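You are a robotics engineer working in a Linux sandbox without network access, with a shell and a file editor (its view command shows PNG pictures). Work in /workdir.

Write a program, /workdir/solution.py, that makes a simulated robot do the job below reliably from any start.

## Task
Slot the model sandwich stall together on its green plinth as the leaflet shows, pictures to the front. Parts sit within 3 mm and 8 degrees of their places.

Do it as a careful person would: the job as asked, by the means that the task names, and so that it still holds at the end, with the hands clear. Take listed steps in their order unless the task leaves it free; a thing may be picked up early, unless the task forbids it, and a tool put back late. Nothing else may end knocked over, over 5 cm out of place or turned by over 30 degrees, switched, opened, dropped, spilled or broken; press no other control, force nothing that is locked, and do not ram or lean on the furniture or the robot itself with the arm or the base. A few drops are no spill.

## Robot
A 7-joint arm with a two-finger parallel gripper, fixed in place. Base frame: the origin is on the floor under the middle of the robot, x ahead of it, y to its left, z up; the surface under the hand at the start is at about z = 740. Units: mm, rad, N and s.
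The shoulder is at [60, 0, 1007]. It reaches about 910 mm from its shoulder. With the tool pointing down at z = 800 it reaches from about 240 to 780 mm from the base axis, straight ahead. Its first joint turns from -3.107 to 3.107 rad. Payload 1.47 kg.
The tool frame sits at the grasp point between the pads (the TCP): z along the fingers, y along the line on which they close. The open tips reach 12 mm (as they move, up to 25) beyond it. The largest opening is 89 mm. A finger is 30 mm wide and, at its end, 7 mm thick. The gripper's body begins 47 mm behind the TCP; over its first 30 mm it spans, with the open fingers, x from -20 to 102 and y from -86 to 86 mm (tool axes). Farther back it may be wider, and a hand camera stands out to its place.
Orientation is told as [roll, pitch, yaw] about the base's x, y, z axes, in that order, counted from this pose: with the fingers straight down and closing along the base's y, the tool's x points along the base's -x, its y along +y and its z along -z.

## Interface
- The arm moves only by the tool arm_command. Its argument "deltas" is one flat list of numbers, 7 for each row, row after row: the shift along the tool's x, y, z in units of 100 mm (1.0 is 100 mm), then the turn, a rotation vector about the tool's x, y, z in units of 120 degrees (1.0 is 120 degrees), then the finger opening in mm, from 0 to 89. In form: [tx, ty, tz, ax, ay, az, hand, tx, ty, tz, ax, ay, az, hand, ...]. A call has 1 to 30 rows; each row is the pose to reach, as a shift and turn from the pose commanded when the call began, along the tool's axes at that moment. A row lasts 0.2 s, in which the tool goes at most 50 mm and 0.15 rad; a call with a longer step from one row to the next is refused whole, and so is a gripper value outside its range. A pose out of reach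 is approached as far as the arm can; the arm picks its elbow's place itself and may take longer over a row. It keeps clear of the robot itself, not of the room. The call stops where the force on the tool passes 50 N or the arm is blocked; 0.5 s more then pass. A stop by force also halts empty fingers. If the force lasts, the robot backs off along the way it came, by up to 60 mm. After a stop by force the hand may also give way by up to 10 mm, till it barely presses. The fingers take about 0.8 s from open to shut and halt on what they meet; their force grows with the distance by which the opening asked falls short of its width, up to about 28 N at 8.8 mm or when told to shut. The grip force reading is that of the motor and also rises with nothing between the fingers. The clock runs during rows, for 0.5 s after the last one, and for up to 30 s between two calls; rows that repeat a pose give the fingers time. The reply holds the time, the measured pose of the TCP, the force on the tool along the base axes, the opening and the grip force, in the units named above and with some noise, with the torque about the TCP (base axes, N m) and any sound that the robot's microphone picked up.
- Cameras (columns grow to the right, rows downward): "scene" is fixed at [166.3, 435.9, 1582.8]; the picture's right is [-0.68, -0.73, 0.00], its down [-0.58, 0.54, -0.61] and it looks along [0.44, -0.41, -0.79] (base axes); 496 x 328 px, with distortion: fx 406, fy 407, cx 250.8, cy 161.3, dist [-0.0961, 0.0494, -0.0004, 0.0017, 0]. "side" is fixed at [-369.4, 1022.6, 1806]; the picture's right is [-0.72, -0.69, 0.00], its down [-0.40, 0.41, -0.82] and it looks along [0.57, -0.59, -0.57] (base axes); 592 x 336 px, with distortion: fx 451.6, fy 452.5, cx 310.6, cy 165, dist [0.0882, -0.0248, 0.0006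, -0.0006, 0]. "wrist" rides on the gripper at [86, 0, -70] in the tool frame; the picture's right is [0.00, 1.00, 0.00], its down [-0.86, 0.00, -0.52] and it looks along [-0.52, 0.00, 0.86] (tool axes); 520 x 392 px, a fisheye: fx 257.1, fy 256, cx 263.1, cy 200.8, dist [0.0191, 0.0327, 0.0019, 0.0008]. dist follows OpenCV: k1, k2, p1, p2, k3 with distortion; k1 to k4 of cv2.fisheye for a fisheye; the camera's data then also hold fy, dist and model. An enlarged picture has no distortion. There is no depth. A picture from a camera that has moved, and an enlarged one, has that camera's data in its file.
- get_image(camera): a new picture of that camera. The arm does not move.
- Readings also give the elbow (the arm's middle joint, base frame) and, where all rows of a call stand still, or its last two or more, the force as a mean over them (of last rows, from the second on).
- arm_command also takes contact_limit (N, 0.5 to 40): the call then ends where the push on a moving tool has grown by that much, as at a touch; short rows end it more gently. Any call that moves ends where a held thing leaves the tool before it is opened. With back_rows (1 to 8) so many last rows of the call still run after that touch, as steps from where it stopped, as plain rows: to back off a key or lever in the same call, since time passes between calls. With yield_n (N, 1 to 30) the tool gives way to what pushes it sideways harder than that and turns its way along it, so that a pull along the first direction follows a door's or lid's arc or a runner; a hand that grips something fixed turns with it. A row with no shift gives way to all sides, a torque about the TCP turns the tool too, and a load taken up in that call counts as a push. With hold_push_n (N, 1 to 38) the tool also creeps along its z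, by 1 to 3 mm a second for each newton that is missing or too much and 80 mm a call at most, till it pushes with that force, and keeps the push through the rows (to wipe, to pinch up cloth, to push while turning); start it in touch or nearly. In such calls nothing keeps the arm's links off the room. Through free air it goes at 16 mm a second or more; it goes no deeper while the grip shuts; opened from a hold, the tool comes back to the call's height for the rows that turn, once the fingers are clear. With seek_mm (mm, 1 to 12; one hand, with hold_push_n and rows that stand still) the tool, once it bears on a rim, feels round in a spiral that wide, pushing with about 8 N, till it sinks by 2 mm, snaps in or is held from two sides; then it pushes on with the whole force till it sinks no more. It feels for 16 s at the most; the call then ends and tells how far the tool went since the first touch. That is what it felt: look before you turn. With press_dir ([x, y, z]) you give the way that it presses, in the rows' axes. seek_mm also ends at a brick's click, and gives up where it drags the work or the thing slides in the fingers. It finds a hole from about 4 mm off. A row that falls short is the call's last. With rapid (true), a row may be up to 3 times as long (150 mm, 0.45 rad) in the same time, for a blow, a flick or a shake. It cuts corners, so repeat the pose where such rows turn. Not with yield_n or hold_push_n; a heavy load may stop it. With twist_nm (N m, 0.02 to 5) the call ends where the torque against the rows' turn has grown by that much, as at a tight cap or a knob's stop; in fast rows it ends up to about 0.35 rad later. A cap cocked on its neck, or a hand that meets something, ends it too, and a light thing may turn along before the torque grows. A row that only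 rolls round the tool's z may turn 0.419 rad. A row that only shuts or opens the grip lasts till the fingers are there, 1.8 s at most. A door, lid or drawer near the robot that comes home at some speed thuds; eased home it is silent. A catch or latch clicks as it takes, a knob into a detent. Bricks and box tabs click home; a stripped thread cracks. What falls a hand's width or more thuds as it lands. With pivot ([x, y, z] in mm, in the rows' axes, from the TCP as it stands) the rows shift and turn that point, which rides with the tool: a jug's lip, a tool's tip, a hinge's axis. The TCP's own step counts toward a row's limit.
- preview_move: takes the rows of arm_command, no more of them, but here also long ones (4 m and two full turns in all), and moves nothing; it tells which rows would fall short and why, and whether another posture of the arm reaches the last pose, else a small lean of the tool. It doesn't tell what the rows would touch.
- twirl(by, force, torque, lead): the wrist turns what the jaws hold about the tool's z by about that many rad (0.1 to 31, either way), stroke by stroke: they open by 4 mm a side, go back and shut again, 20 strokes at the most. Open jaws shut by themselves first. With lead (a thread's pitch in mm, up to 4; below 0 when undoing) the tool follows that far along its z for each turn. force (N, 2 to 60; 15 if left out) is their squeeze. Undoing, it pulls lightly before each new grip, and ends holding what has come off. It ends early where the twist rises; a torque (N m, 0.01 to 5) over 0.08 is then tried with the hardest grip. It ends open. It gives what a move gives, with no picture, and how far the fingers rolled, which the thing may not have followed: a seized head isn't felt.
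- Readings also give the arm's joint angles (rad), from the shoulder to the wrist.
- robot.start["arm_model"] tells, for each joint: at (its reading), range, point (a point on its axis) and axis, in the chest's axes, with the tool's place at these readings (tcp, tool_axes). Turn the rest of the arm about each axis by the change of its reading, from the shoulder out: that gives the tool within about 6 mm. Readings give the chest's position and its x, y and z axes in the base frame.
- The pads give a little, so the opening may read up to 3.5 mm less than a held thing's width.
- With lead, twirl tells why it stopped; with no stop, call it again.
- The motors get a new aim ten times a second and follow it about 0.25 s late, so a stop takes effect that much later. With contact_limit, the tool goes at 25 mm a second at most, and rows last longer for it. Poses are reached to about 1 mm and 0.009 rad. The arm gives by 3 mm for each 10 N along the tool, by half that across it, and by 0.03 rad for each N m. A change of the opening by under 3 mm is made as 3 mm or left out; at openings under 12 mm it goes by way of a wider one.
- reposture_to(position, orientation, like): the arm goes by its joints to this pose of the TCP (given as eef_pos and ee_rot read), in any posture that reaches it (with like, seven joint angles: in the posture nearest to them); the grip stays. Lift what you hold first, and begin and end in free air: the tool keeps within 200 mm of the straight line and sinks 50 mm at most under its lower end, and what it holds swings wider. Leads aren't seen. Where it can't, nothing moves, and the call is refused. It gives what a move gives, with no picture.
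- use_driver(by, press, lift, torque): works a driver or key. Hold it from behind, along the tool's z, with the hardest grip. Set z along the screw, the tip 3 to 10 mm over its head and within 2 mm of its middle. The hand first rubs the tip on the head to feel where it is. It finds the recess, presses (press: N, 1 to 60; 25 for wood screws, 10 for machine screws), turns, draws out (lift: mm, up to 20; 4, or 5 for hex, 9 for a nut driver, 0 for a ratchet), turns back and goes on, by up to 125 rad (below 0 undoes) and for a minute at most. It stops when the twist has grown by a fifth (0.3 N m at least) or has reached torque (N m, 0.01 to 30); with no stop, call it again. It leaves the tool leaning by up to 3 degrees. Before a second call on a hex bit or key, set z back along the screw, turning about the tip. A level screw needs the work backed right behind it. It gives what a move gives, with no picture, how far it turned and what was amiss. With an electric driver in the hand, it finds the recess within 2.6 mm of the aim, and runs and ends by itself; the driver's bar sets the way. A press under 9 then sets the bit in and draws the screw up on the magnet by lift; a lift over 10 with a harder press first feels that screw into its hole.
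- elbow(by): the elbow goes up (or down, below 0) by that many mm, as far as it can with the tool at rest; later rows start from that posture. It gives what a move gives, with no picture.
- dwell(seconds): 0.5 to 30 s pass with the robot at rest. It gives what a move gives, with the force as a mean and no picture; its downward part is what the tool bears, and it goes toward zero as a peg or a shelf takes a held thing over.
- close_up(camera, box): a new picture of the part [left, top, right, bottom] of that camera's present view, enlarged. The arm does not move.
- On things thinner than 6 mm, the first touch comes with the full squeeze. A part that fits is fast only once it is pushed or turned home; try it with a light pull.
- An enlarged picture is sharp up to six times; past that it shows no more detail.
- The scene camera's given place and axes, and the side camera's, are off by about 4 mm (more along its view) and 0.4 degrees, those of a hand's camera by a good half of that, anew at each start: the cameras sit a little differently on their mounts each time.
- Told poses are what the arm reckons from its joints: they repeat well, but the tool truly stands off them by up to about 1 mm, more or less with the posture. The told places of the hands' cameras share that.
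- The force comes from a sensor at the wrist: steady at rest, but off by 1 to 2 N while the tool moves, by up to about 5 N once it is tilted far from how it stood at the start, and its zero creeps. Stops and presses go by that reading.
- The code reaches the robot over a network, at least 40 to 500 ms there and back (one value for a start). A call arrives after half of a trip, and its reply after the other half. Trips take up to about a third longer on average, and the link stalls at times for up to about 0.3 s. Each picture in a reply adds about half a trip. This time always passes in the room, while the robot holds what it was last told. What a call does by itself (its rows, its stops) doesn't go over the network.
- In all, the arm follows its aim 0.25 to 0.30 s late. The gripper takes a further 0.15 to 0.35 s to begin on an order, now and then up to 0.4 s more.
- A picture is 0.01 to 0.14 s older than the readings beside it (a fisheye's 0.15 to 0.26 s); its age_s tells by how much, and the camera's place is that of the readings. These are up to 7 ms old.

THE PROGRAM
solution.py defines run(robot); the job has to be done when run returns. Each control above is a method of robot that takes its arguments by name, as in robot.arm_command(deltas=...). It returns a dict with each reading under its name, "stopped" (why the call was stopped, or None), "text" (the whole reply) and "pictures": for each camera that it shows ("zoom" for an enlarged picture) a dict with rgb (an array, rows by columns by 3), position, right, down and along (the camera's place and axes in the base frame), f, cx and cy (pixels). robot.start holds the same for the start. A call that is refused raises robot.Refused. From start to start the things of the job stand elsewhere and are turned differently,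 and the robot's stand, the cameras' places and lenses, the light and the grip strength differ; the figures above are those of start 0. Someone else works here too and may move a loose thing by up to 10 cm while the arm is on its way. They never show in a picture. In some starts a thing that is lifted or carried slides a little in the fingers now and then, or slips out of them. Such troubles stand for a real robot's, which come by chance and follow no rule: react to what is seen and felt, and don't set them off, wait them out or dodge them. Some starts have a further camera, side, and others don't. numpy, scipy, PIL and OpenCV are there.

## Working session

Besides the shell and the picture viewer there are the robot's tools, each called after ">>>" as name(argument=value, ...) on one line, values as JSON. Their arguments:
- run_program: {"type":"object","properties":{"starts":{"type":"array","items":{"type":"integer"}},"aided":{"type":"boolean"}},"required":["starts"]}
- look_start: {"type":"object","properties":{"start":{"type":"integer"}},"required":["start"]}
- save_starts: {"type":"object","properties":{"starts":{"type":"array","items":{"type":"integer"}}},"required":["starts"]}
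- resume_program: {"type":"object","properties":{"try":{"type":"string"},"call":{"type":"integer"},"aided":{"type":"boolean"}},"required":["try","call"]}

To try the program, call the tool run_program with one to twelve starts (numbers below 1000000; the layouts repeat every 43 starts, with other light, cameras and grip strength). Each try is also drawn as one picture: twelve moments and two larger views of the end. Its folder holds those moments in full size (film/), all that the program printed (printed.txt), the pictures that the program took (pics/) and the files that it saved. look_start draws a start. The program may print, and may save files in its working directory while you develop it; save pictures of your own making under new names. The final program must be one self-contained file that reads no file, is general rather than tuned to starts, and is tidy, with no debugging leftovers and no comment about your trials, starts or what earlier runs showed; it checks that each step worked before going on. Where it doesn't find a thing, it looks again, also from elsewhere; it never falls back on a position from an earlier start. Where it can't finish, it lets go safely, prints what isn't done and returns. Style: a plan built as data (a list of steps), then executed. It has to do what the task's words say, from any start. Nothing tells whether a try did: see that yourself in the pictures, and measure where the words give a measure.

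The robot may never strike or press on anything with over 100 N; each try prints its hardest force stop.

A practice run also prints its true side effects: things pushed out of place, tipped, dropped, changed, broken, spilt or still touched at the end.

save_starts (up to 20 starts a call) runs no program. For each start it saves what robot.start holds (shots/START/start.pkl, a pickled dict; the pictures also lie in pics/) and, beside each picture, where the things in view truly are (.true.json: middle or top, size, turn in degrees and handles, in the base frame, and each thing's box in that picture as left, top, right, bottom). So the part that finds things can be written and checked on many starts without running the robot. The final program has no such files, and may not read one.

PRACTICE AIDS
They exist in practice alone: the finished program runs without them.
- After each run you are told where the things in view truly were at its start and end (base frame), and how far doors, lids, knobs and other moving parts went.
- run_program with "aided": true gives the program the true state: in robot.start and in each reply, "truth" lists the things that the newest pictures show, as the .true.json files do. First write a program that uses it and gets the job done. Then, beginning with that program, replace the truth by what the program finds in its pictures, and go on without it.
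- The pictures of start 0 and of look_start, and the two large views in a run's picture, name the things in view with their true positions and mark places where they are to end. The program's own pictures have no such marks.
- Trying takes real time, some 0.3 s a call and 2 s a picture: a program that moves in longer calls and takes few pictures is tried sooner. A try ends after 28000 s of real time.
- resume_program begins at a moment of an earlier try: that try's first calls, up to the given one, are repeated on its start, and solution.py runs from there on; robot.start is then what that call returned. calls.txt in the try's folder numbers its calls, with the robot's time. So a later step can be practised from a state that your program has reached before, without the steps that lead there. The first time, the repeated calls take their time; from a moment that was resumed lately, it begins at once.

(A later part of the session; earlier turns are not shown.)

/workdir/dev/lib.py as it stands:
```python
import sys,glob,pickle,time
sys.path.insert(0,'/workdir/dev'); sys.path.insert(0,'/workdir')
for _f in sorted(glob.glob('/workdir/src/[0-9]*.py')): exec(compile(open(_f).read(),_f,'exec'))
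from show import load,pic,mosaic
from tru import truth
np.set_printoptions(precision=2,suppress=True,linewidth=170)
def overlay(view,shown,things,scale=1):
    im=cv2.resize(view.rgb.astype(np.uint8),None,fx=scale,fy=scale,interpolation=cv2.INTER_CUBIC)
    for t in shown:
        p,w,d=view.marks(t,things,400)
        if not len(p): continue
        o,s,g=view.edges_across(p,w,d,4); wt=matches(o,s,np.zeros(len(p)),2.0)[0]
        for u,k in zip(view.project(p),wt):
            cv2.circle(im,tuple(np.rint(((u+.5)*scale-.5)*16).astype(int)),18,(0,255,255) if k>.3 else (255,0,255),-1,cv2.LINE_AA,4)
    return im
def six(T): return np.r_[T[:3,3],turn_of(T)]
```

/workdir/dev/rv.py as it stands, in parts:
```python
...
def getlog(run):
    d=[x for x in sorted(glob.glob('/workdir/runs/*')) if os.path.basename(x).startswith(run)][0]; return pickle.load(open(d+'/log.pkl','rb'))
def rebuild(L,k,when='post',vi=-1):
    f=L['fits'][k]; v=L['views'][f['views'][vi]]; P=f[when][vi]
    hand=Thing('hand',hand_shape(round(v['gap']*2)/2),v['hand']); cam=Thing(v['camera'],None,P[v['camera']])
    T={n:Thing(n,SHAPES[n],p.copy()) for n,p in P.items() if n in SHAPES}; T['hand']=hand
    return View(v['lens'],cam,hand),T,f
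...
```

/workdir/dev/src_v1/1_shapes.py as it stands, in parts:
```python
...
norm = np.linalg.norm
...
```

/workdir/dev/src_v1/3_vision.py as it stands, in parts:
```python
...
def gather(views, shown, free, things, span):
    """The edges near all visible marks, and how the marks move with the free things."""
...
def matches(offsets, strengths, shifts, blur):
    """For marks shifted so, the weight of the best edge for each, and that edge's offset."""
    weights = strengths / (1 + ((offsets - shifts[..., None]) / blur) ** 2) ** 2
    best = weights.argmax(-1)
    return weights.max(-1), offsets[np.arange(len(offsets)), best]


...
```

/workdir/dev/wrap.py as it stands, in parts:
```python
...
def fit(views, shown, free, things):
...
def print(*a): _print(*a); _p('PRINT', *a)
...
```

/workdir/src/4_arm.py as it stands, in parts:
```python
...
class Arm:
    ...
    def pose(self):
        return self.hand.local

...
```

View /workdir/runs/019_start11/film.png

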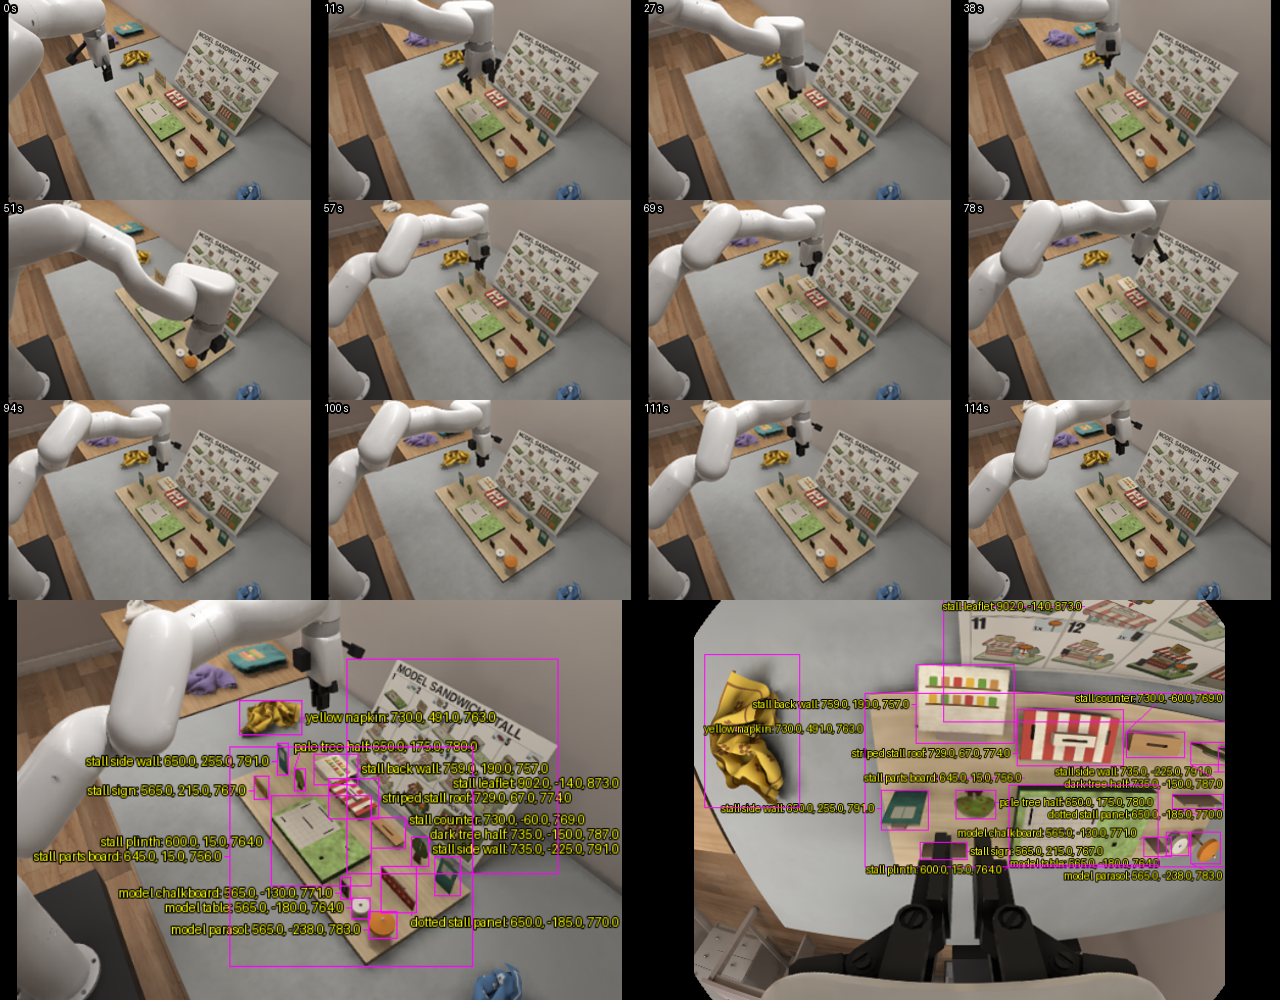

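```bash
cd /workdir
cd dev && python3 rv.py 019_start7 2 640 p28.0 p28.1 28.0 28.1; grep -E "TRUTH|PRINT|>> (seat|find)" ../runs/019_start24/trace.txt | sed -n '/seat dotted/,$p' | sed -E 's/(table|parasol) true\[[^]]*\] y[-0-9.]+ t[0-9]+ err\[[^]]*\];? ?//g' | grep -vE "TRUTH *$" | uniq -f2 | cut -c1-200 | head -50
```

```text
[125 279] >> seat dotted panel
[128 289]    TRUTH dotted panel* true[538. 256. 811.] y-90.0 t0 err[ 0.  -1.  -1.8]
[129 289]    TRUTH dotted panel* true[538. 256. 811.] y-90.0 t0 err[-0.4 -1.1 -1.6]
[145 322] >> seat counter
[147 328]    TRUTH counter* true[523. 255. 827.] y-90.0 t0 err[ 0.5 -0.6 -1.3]
[148 328]    TRUTH counter* true[523. 255. 827.] y-90.0 t0 err[ 0.1 -0.4 -1.3]
[164 362] >> seat roof
[166 367]    TRUTH roof* true[521. 254. 868.] y-90.0 t0 err[-0.7 -1.1 -0.7]
[167 367]    TRUTH roof* true[521. 254. 868.] y-90.0 t0 err[-0.  -1.   0.3]
[179 394] >> seat sign
[181 399]    TRUTH sign* true[557. 255. 895.] y-90.0 t0 err[-0.3 -0.5 -1.4]
[182 399]    TRUTH sign* true[557. 255. 895.] y-90.0 t0 err[-0.3  0.2 -1.6]
[195 427] >> seat dark tree
[197 430]    TRUTH dark tree* true[569. 149. 828.] y-90.0 t0 err[-0.9 -0.2 -0.8]
[198 430]    TRUTH dark tree* true[569. 149. 828.] y-90.0 t0 err[-0.5 -0.3 -0.7]
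[211 460] >> seat pale tree
[214 470]    TRUTH pale tree* true[564. 149. 891.] y0.0 t4 err[-0.7 -0.3  2.7]
[215 470]    TRUTH pale tree* true[564. 149. 891.] y0.0 t4 err[-1.1 -0.4  2.8]
[229 520] PRINT table: the arm stopped on its way (stopped in row 16: the held thing left the tool; the commanded pose is now the measured one)
[231 524] >> find table
[254 582] >> seat table
[257 597]    TRUTH table* true[493. 157. 804.] y112.0 t1 err[-0.4 -1.2 -0.7]
[258 597]    TRUTH table* true[493. 157. 804.] y112.0 t1 err[-0.6 -0.9 -0.3]
[262 604]    TRUTH back wall true[595. 256. 804.] y-90.0 t0 err[ 4.1 -3.6 -1.9]; left wall true[572. 302. 807.] y180.0 t0 err[ 4.8 -3.3 -1. ]; right wall true[572. 209. 807.] y0.0 t0 err[ 3.7 -3.2 -1.
[263 604]    TRUTH back wall true[595. 256. 804.] y-90.0 t0 err[ 4.1 -3.6 -1.9]; left wall true[572. 302. 807.] y180.0 t0 err[ 4.8 -3.3 -1. ]; right wall true[572. 209. 807.] y0.0 t0 err[ 3.7 -3.2 -1.
[269 612]    TRUTH back wall true[595. 256. 804.] y-90.0 t0 err[ 6.7 -6.7 -1.9]; left wall true[572. 302. 807.] y180.0 t0 err[ 9.1 -5.7 -1. ]; right wall true[572. 209. 807.] y0.0 t0 err[ 4.6 -5.5 -1.
[270 612]    TRUTH back wall true[595. 256. 804.] y-90.0 t0 err[ 6.7 -6.7 -1.9]; left wall true[572. 302. 807.] y180.0 t0 err[ 9.1 -5.7 -1. ]; right wall true[572. 209. 807.] y0.0 t0 err[ 4.6 -5.5 -1.
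[275 618]    TRUTH back wall true[595. 256. 804.] y-90.0 t1 err[ 11.7 -10.1  -1.9]; left wall true[572. 302. 807.] y-180.0 t0 err[15.9 -8.3 -1. ]; right wall true[573. 209. 807.] y0.0 t1 err[ 7.  -7.9
[276 618]    TRUTH back wall true[595. 256. 804.] y-90.0 t1 err[ 11.7 -10.1  -1.9]; left wall true[572. 302. 807.] y-180.0 t0 err[15.9 -8.3 -1. ]; right wall true[573. 209. 807.] y0.0 t1 err[ 7.  -7.9
[277 618]    TRUTH back wall true[595. 256. 804.] y-90.0 t1 err[ 11.7 -10.1  -1.9]; left wall true[572. 302. 807.] y-180.0 t1 err[15.9 -8.3 -1. ]; right wall true[573. 209. 807.] y0.0 t1 err[ 7.  -7.9
[281 625]    TRUTH back wall true[597. 256. 804.] y-90.0 t4 err[ 12.8 -12.5  -1.9]; left wall true[574. 303. 808.] y-180.0 t3 err[ 18.3 -11.2  -2. ]; right wall true[575. 210. 808.] y0.0 t4 err[  6.9 
[282 625]    TRUTH back wall true[597. 256. 804.] y-90.0 t4 err[ 12.8 -12.5  -1.9]; left wall true[574. 303. 808.] y-180.0 t3 err[ 18.3 -11.2  -2. ]; right wall true[575. 210. 808.] y0.0 t4 err[  6.9 
[287 631]    TRUTH back wall true[598. 256. 804.] y-90.0 t4 err[ 14.8 -14.7  -1.9]; left wall true[574. 303. 808.] y-180.0 t4 err[ 22.4 -13.   -2. ]; right wall true[575. 210. 809.] y1.0 t5 err[  8.9 
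[288 631]    TRUTH back wall true[597. 256. 804.] y-90.0 t4 err[ 15.8 -14.7  -1.9]; left wall true[574. 303. 808.] y-180.0 t4 err[ 22.4 -13.   -2. ]; right wall true[575. 210. 809.] y1.0 t5 err[  8.9 
[293 638]    TRUTH back wall true[597. 256. 804.] y-90.0 t4 err[ 13.7 -13.3  -1.9]; left wall true[575. 303. 809.] y180.0 t5 err[ 18.9 -11.8  -3. ]; right wall true[575. 210. 809.] y0.0 t5 err[  7.3 -
[294 638]    TRUTH back wall true[597. 256. 804.] y-90.0 t4 err[ 13.7 -13.3  -1.9]; left wall true[575. 303. 809.] y180.0 t5 err[ 18.9 -11.8  -3. ]; right wall true[575. 210. 809.] y0.0 t5 err[  7.3 -
[295 638]    TRUTH back wall true[597. 256. 804.] y-90.0 t4 err[ 13.7 -13.3  -1.9]; left wall true[575. 303. 809.] y180.0 t5 err[ 18.9 -11.8  -3. ]; right wall true[575. 210. 809.] y0.0 t5 err[  7.3 -
[299 644]    TRUTH back wall true[598. 256. 804.] y-90.0 t4 err[ 14.  -14.   -1.9]; left wall true[575. 303. 809.] y180.0 t5 err[ 20.4 -12.4  -3. ]; right wall true[575. 210. 809.] y0.0 t5 err[  8.3 -
[300 644]    TRUTH back wall true[598. 256. 804.] y-90.0 t4 err[ 14.  -14.   -1.9]; left wall true[575. 303. 809.] y180.0 t5 err[ 20.4 -12.4  -3. ]; right wall true[575. 210. 809.] y0.0 t5 err[  8.3 -
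[305 650]    TRUTH back wall true[598. 256. 804.] y-90.0 t4 err[ 14.  -14.1  -1.9]; left wall true[575. 303. 809.] y180.0 t5 err[ 20.5 -12.4  -3. ]; right wall true[575. 210. 809.] y0.0 t5 err[  8.2 -
[306 650]    TRUTH back wall true[598. 256. 804.] y-90.0 t4 err[ 14.  -14.1  -1.9]; left wall true[575. 303. 809.] y180.0 t5 err[ 20.5 -12.4  -3. ]; right wall true[575. 210. 809.] y0.0 t5 err[  8.2 -
[307 650]    TRUTH back wall true[598. 256. 804.] y-90.0 t4 err[ 14.  -14.1  -1.9]; left wall true[575. 303. 809.] y179.0 t5 err[ 20.5 -12.4  -3. ]; right wall true[575. 210. 809.] y0.0 t5 err[  8.2 -
[311 657]    TRUTH back wall true[599. 256. 804.] y-90.0 t5 err[ 14.4 -15.1  -1.9]; left wall true[577. 303. 809.] y179.0 t5 err[ 20.4 -13.2  -3. ]; right wall true[576. 210. 809.] y0.0 t6 err[  8.2 -
[312 657]    TRUTH back wall true[599. 256. 804.] y-90.0 t5 err[ 14.4 -15.1  -1.9]; left wall true[577. 303. 809.] y179.0 t5 err[ 20.4 -13.2  -3. ]; right wall true[576. 210. 809.] y0.0 t6 err[  8.2 -
[313 657]    TRUTH back wall true[599. 256. 804.] y-90.0 t5 err[ 14.4 -15.1  -1.9]; left wall true[577. 303. 809.] y179.0 t5 err[ 20.4 -13.2  -3. ]; right wall true[576. 210. 809.] y0.0 t6 err[  8.2 -
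[313 657] PRINT table: the plinth is not where it was
[315 663] >> find plinth
[317 670]    TRUTH back wall true[596. 256. 804.] y-90.0 t0 err[ 18.3 -15.3  -1.9]; left wall true[573. 304. 807.] y-180.0 t3 err[ 25.3 -14.5  -1. ]; right wall true[573. 210. 807.] y0.0 t2 err[ 12.  
[319 677]    TRUTH back wall true[596. 256. 804.] y-90.0 t0 err[ 18.3 -15.3  -1.9]; left wall true[573. 304. 807.] y-180.0 t3 err[ 25.3 -14.5  -1. ]; right wall true[573. 210. 807.] y0.0 t2 err[ 12.  
[319 677] >> seat table
```

View /workdir/m.png

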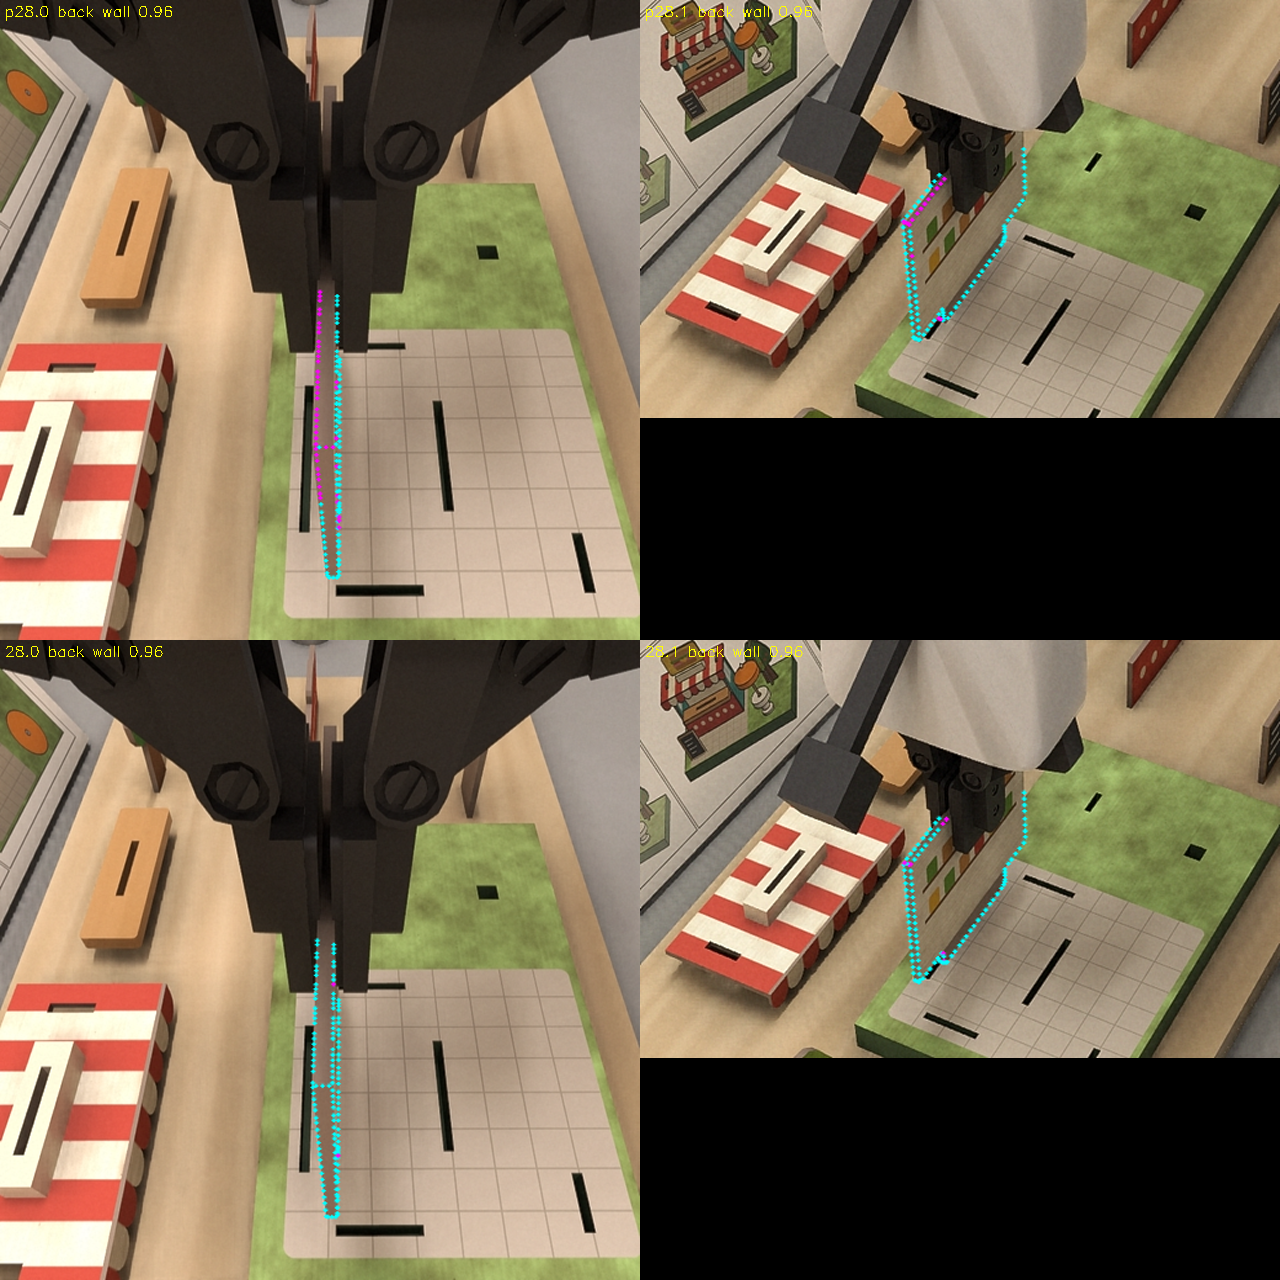

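```bash
cd /workdir/dev && grep -E "fit#|off" ../runs/019_start24/trace.txt | sed -n '/\[258 /,$p' | head -14 | cut -c1-150; cat > d4.py <<'E'
from rv import *
L=getlog('019_start7'); v,T,f=rebuild(L,28,'pre',1)
im=overlay(v,[T['back wall'],T['plinth']],list(T.values()),3); raw=cv2.resize(v.rgb.astype(np.uint8),None,fx=3,fy=3,interpolation=cv2.INTER_CUBIC)
a=im[200:900,500:1100]; b=raw[200:900,500:1100]
L=getlog('019_start24'); k=[i for i,f in enumerate(L['fits']) if f['call']==263][0]
v,T,f=rebuild(L,k,'pre',0); c=cv2.resize(overlay(v,[T['plinth']],list(T.values())),(700,700))[::-1,::-1]
cv2.imwrite('/workdir/m.png',np.hstack([a,b,c])[...,::-1])
E
python3 d4.py
```

```text
[258 597]   fit#111 v[86] q=0.24 plinth:[0.07 0.17 0.   0.   0.   0.08]
[259 597]   fit#112 v[88] q=0.87 plinth:[ 1.79  4.59  0.    0.    0.   -0.56]
[259 597]   fit#113 v[86, 87] q=0.84 table:[-0.7   0.3   0.03 -0.13  0.53  0.  ]
[259 597]   fit#114 v[86] q=0.85 table:[ 0.02  0.   -0.   -0.    0.    0.  ]
[260 602]     off [-0.01 -0.26 20.77 -0.03  0.21 -0.06]
[261 604]     off! [ 0.71 -1.03 11.07 -0.09  0.21  0.04]
[263 604]   fit#115 v[89] q=0.48 plinth:[0.17 0.21 0.   0.   0.   0.04]
[264 604]   fit#116 v[91] q=0.95 plinth:[ 1.42  1.2   0.    0.    0.   -2.09]
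[264 604]   fit#117 v[89, 90] q=0.73 table:[-0.52 -0.02  0.08  0.02  0.03  0.  ]
[264 604]   fit#118 v[89] q=0.74 table:[ 0.02 -0.   -0.    0.    0.    0.  ]
[265 607]     off [-1.34 -1.13 12.28 -0.01  0.23  2.11]
[266 609]     off [ 0.23  1.17 13.6   0.43 -0.06 -0.12]
[267 610]     off [-0.14  0.05 12.53 -0.27 -0.29 -0.09]
[268 612]     off! [-0.26 -0.38 10.33 -0.27 -0.29 -0.09]
```

View /workdir/m.png

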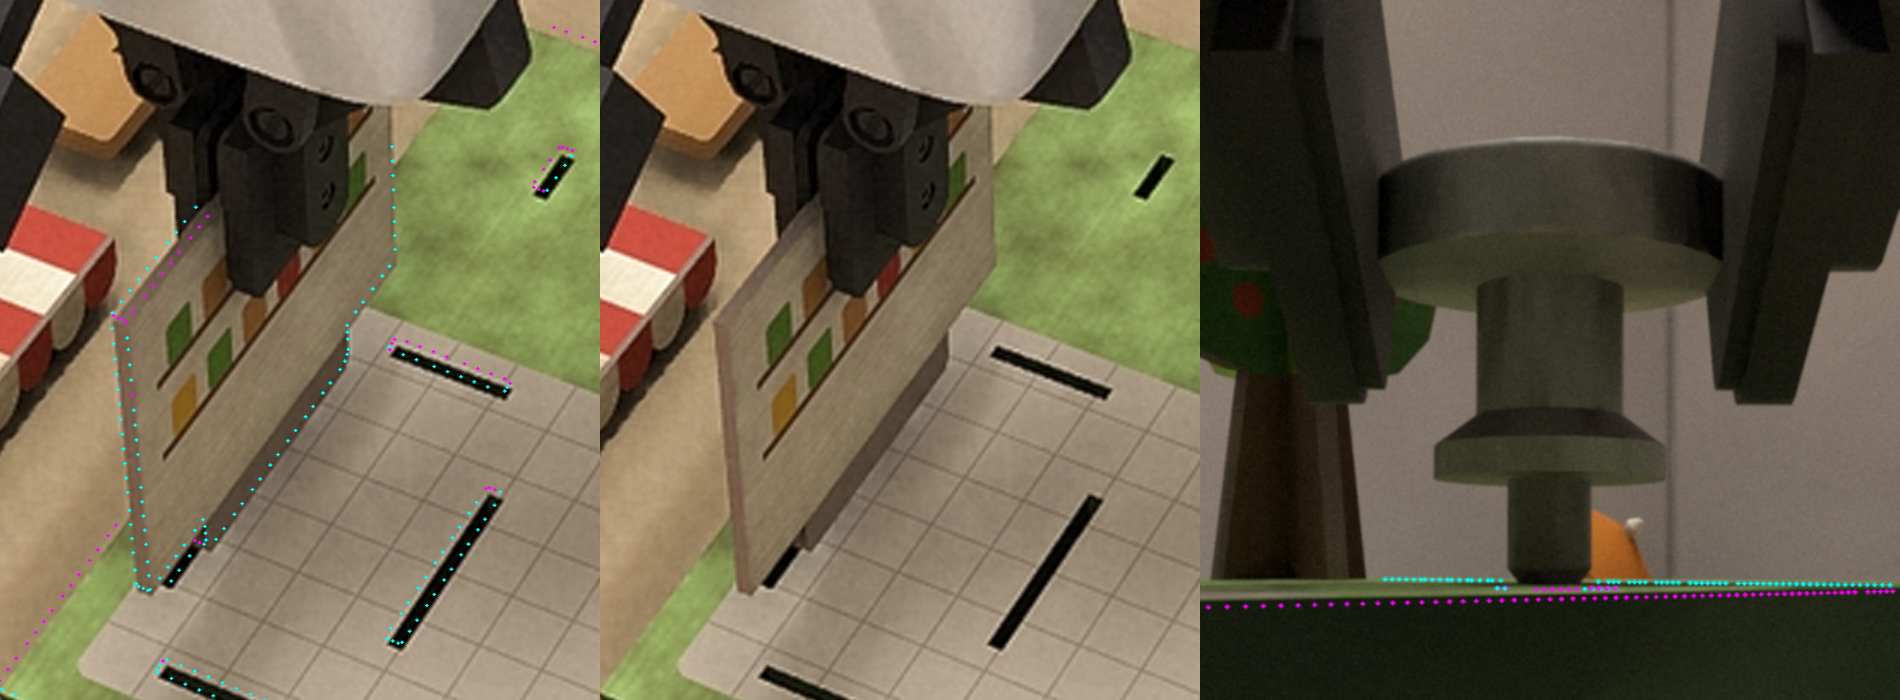

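```bash
cd /workdir
cd dev && cat > b1.py <<'E'
from rv import *
def cases(runs):
    for run in runs:
        L=getlog(run); seen=set()
        for k,f in enumerate(L['fits']):
            n=f['shown'][0]
            if len(f['views'])==2 and L['views'][f['views'][1]]['camera']=='scene' and f['free'].get(n,(0,))[0]>=1.5 and n not in seen:
                seen.add(n); v0,T,_=rebuild(L,k,'pre',0); v1,_,_=rebuild(L,k,'pre',1); v1.hand=T['hand']; v1.known={T['hand']:T['hand'].pose}
                tr=L['views'][f['views'][1]]['truth']; tr=tr['things'] if isinstance(tr,dict) else tr
                C=np.array([t['centre'] for t in tr if 'centre' in t]); c=C[norm(C-T[n].centre,axis=1).argmin()]
                yield run,n,v0,v1,T,c
def grade(views,part,things):
    g=gather(views,[part],{part:(1,)*6},things,4)
    return 0 if g is None else matches(g[0],g[1],np.zeros(len(g[0])),1.5)[0].mean()
if __name__=='__main__':
  for run,n,v0,v1,T,c in cases(sys.argv[1:]):
    things=list(T.values()); part=T[n]; P=part.local.copy(); V=[v0,v1]
    qs=fit([v1],[T['plinth']],{v1.camera:(1,1,0.5,0,0,0.05)},things); out=[]
    for start in (P, pose((0,0,6))@P@pose(part.shape.centre,(0,2,0))@pose(-part.shape.centre)):
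        for sp in ((0.4,0.4,0.4,0.3,0.4,0.3),(1.2,0.4,4,0.4,2.5,0.4)):
            part.local=start.copy(); fit(V,[part],{part:sp},things); out.append(f"{grade(V,part,things):.2f} {(part.centre-c)[[0,1,2]].round(1)}")
    print(run[4:],f'{n:12}',f'{qs:.2f}',' | '.join(out))
E
python3 b1.py 019_start7 019_start24 019_start14 019_start21 2>&1 | sed 's/  */ /g'
```

```text
start7 back wall 1.00 0.88 [ 0.8 0.1 -0.3] | 0.89 [ 0.9 -0.2 -0.7] | 0.57 [0.6 0.2 5.7] | 0.89 [ 0.8 -0.1 -0.5]
start24 back wall 1.00 0.92 [-0.8 -0.5 -1.1] | 0.93 [-0.8 -0.5 -1.1] | 0.60 [-0.8 -0.2 4.8] | 0.93 [-0.8 -0.4 -1. ]
start24 left wall 1.00 0.94 [-0.8 -0.8 -0.8] | 0.96 [-1. -0.9 -1.2] | 0.66 [-0.8 -0.8 5.3] | 0.96 [-1.1 -0.8 -0.8]
start24 right wall 1.00 1.04 [-0.6 -1. -1.6] | 1.06 [-0.8 -1. -1.3] | 0.76 [-0.6 -1. 4.2] | 1.07 [-0.8 -1. -1.2]
start24 dotted panel 1.00 0.89 [-0.8 -0.9 -1.6] | 0.93 [-0.8 -0.4 -1.3] | 0.69 [-0.8 -1.2 4.5] | 0.79 [-0.8 -1.1 1.4]
start24 counter 1.00 0.97 [-0.3 -0.4 -1. ] | 1.00 [-0.3 -0.3 -0.8] | 0.55 [-0.4 -0.1 4.4] | 0.99 [-0.3 -0.2 -0.8]
start24 roof 1.00 1.01 [-0.4 -0.8 -0.1] | 1.02 [-0.4 -0.8 -0.2] | 0.21 [ 0.1 -1. 6.2] | 1.02 [-0.4 -0.8 -0.2]
start24 sign 1.00 0.82 [-0.6 0.2 -1.4] | 0.85 [-0.6 0.4 -0.3] | 0.59 [-0.7 0.2 4.3] | 0.85 [-0.6 0.5 -0.3]
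start24 dark tree 1.00 0.97 [-0.8 -0. -0.7] | 1.00 [-0.8 0.4 -0.1] | 0.75 [-0.8 -0.3 5.3] | 0.88 [-0.8 0.3 2.9]
start24 pale tree 1.00 0.55 [-1. -0.9 2.7] | 0.92 [-0.9 -0.8 -0.8] | 0.34 [-0.8 -0.9 8.9] | 0.88 [-1. -0.8 -0.7]
start24 table 0.73 0.75 [-0.6 -1.3 -0.4] | 0.78 [-0.3 -1.6 -0.3] | 0.15 [-0.7 -1.1 6.1] | 0.77 [-0.3 -1.6 -0.3]
start14 back wall 1.00 1.10 [ 0.3 -0.8 -1.7] | 1.11 [ 0.3 -0.7 -1.5] | 0.73 [ 0.4 -0.7 4.1] | 1.10 [ 0.3 -0.7 -1.4]
start14 left wall 1.00 0.99 [-0.4 -0.6 -1.1] | 1.01 [-0.4 -0.6 -1. ] | 0.81 [-0.5 -0.5 4.9] | 1.00 [-0.3 -0.6 -0.9]
start14 right wall 1.00 0.90 [-0. -0.7 -1.7] | 0.92 [ 0. -0.8 -1.4] | 0.72 [-0. -0.7 4.1] | 0.92 [ 0.1 -0.8 -1.3]
start14 dotted panel 1.00 0.84 [-0.3 -0.1 -1.2] | 0.86 [-0.2 -0.2 -1.4] | 0.57 [-0.2 0.1 4.8] | 0.81 [-0.2 -0.1 -0.9]
start14 counter 1.00 0.96 [-0.5 -0.7 -1.4] | 0.98 [-0.5 -0.5 -1.1] | 0.46 [-0.4 -0.5 4.4] | 0.98 [-0.5 -0.5 -1.1]
start14 roof 1.00 0.99 [ 0.4 -0.6 -1. ] | 1.00 [ 0.5 -0.5 -0.9] | 0.27 [ 0.5 -0.7 4.1] | 1.00 [ 0.5 -0.5 -0.9]
start14 sign 1.00 0.88 [ 0.1 -1.2 -1.2] | 0.89 [ 0.1 -1. -1.7] | 0.65 [ 0.1 -1.2 4.7] | 0.90 [ 0.1 -1. -1. ]
start14 dark tree 1.00 0.91 [-0.2 -0.6 -1.1] | 0.93 [-0.2 -0.8 -1.4] | 0.68 [-0.2 -0.6 5.1] | 0.93 [-0.2 -0.7 -1.3]
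start14 pale tree 1.00 0.93 [-0.1 -0.5 -1.4] | 0.96 [ 0.2 -0.5 -0.7] | 0.80 [-0. -0.5 4.2] | 0.90 [-0.4 -0.5 0.2]
start14 table 0.93 0.78 [ 0.1 0.2 -0.9] | 0.80 [ 0.1 0.2 -1. ] | 0.12 [-0.4 0.1 5.1] | 0.80 [ 0.1 0.2 -1. ]
start14 parasol 0.94 1.10 [-0.3 -0.3 -0.6] | 1.11 [-0.3 -0.3 -0.6] | 0.33 [-0.1 -0.4 5.8] | 1.11 [-0.3 -0.3 -0.6]
start14 chalkboard 1.00 1.02 [ 0.4 -0.2 -1.3] | 1.03 [ 0.4 -0.3 -1.4] | 0.81 [ 0.4 -0.2 4.8] | 1.00 [ 0.4 0. -0.5]
start21 back wall 1.00 0.88 [ 0.3 -0.3 -0.2] | 0.88 [ 0.3 -0.3 -0.2] | 0.60 [ 0.4 -0.4 5.8] | 0.88 [ 0.3 -0.1 -0.1]
start21 left wall 1.00 0.97 [-0.1 -0.1 -0.5] | 0.98 [-0.1 -0. -0.6] | 0.79 [-0.2 -0. 5.6] | 0.98 [-0. -0. -0.5]
start21 right wall 1.00 1.09 [ 0.3 -0. -0.3] | 1.11 [ 0.3 -0.1 -0.5] | 0.88 [ 0.2 -0.1 5.8] | 1.10 [ 0.2 -0. -0.4]
start21 dotted panel 1.00 0.96 [ 0. -0.5 -1. ] | 0.96 [ 0. -0.5 -1. ] | 0.72 [-0. -0.8 5.1] | 0.96 [ 0. -0.4 -0.9]
start21 counter 1.00 0.98 [-0.5 0.1 -1.1] | 1.04 [-0.5 0.4 -0.7] | 0.55 [-0.6 0.2 4.4] | 1.04 [-0.5 0.4 -0.7]
start21 roof 1.00 1.03 [ 0.5 0.3 -0.5] | 1.05 [ 0.5 0.3 -0.4] | 0.20 [ 0.6 -0. 5. ] | 1.04 [ 0.5 0.3 -0.4]
start21 sign 1.00 0.80 [-0.5 -0.3 -1.1] | 0.82 [-0.5 0.7 -0.7] | 0.65 [-0.5 -0.2 4.8] | 0.82 [-0.5 -0. -0.7]
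start21 dark tree 1.00 0.90 [-0.3 0.2 -0.3] | 0.91 [-0.4 0.1 -0.3] | 0.73 [-0.4 0.2 5.6] | 0.91 [-0.4 0.8 0.8]
start21 pale tree 1.00 0.91 [ 0.2 -0.2 -1.1] | 0.96 [ 0. -0.2 -0.6] | 0.72 [ 0.5 -0.2 4.4] | 0.96 [ 0. -0.2 -0.5]
start21 table 1.00 0.82 [-0.6 0.2 -0.5] | 0.83 [-0.7 0.2 -0.4] | 0.13 [-0. 0.2 6.1] | 0.83 [-0.7 0.2 -0.4]
start21 parasol 1.00 0.79 [-0.3 0.3 0.5] | 0.98 [-0.1 0. 0.5] | 0.24 [-0.5 0.2 6.7] | 0.98 [-0.1 0. 0.5]
start21 chalkboard 1.00 1.08 [ 0.3 -0.1 -0.6] | 1.11 [0.3 0.2 0. ] | 0.89 [ 0.3 -0.1 5.3] | 1.11 [0.3 0.3 0.6]
```

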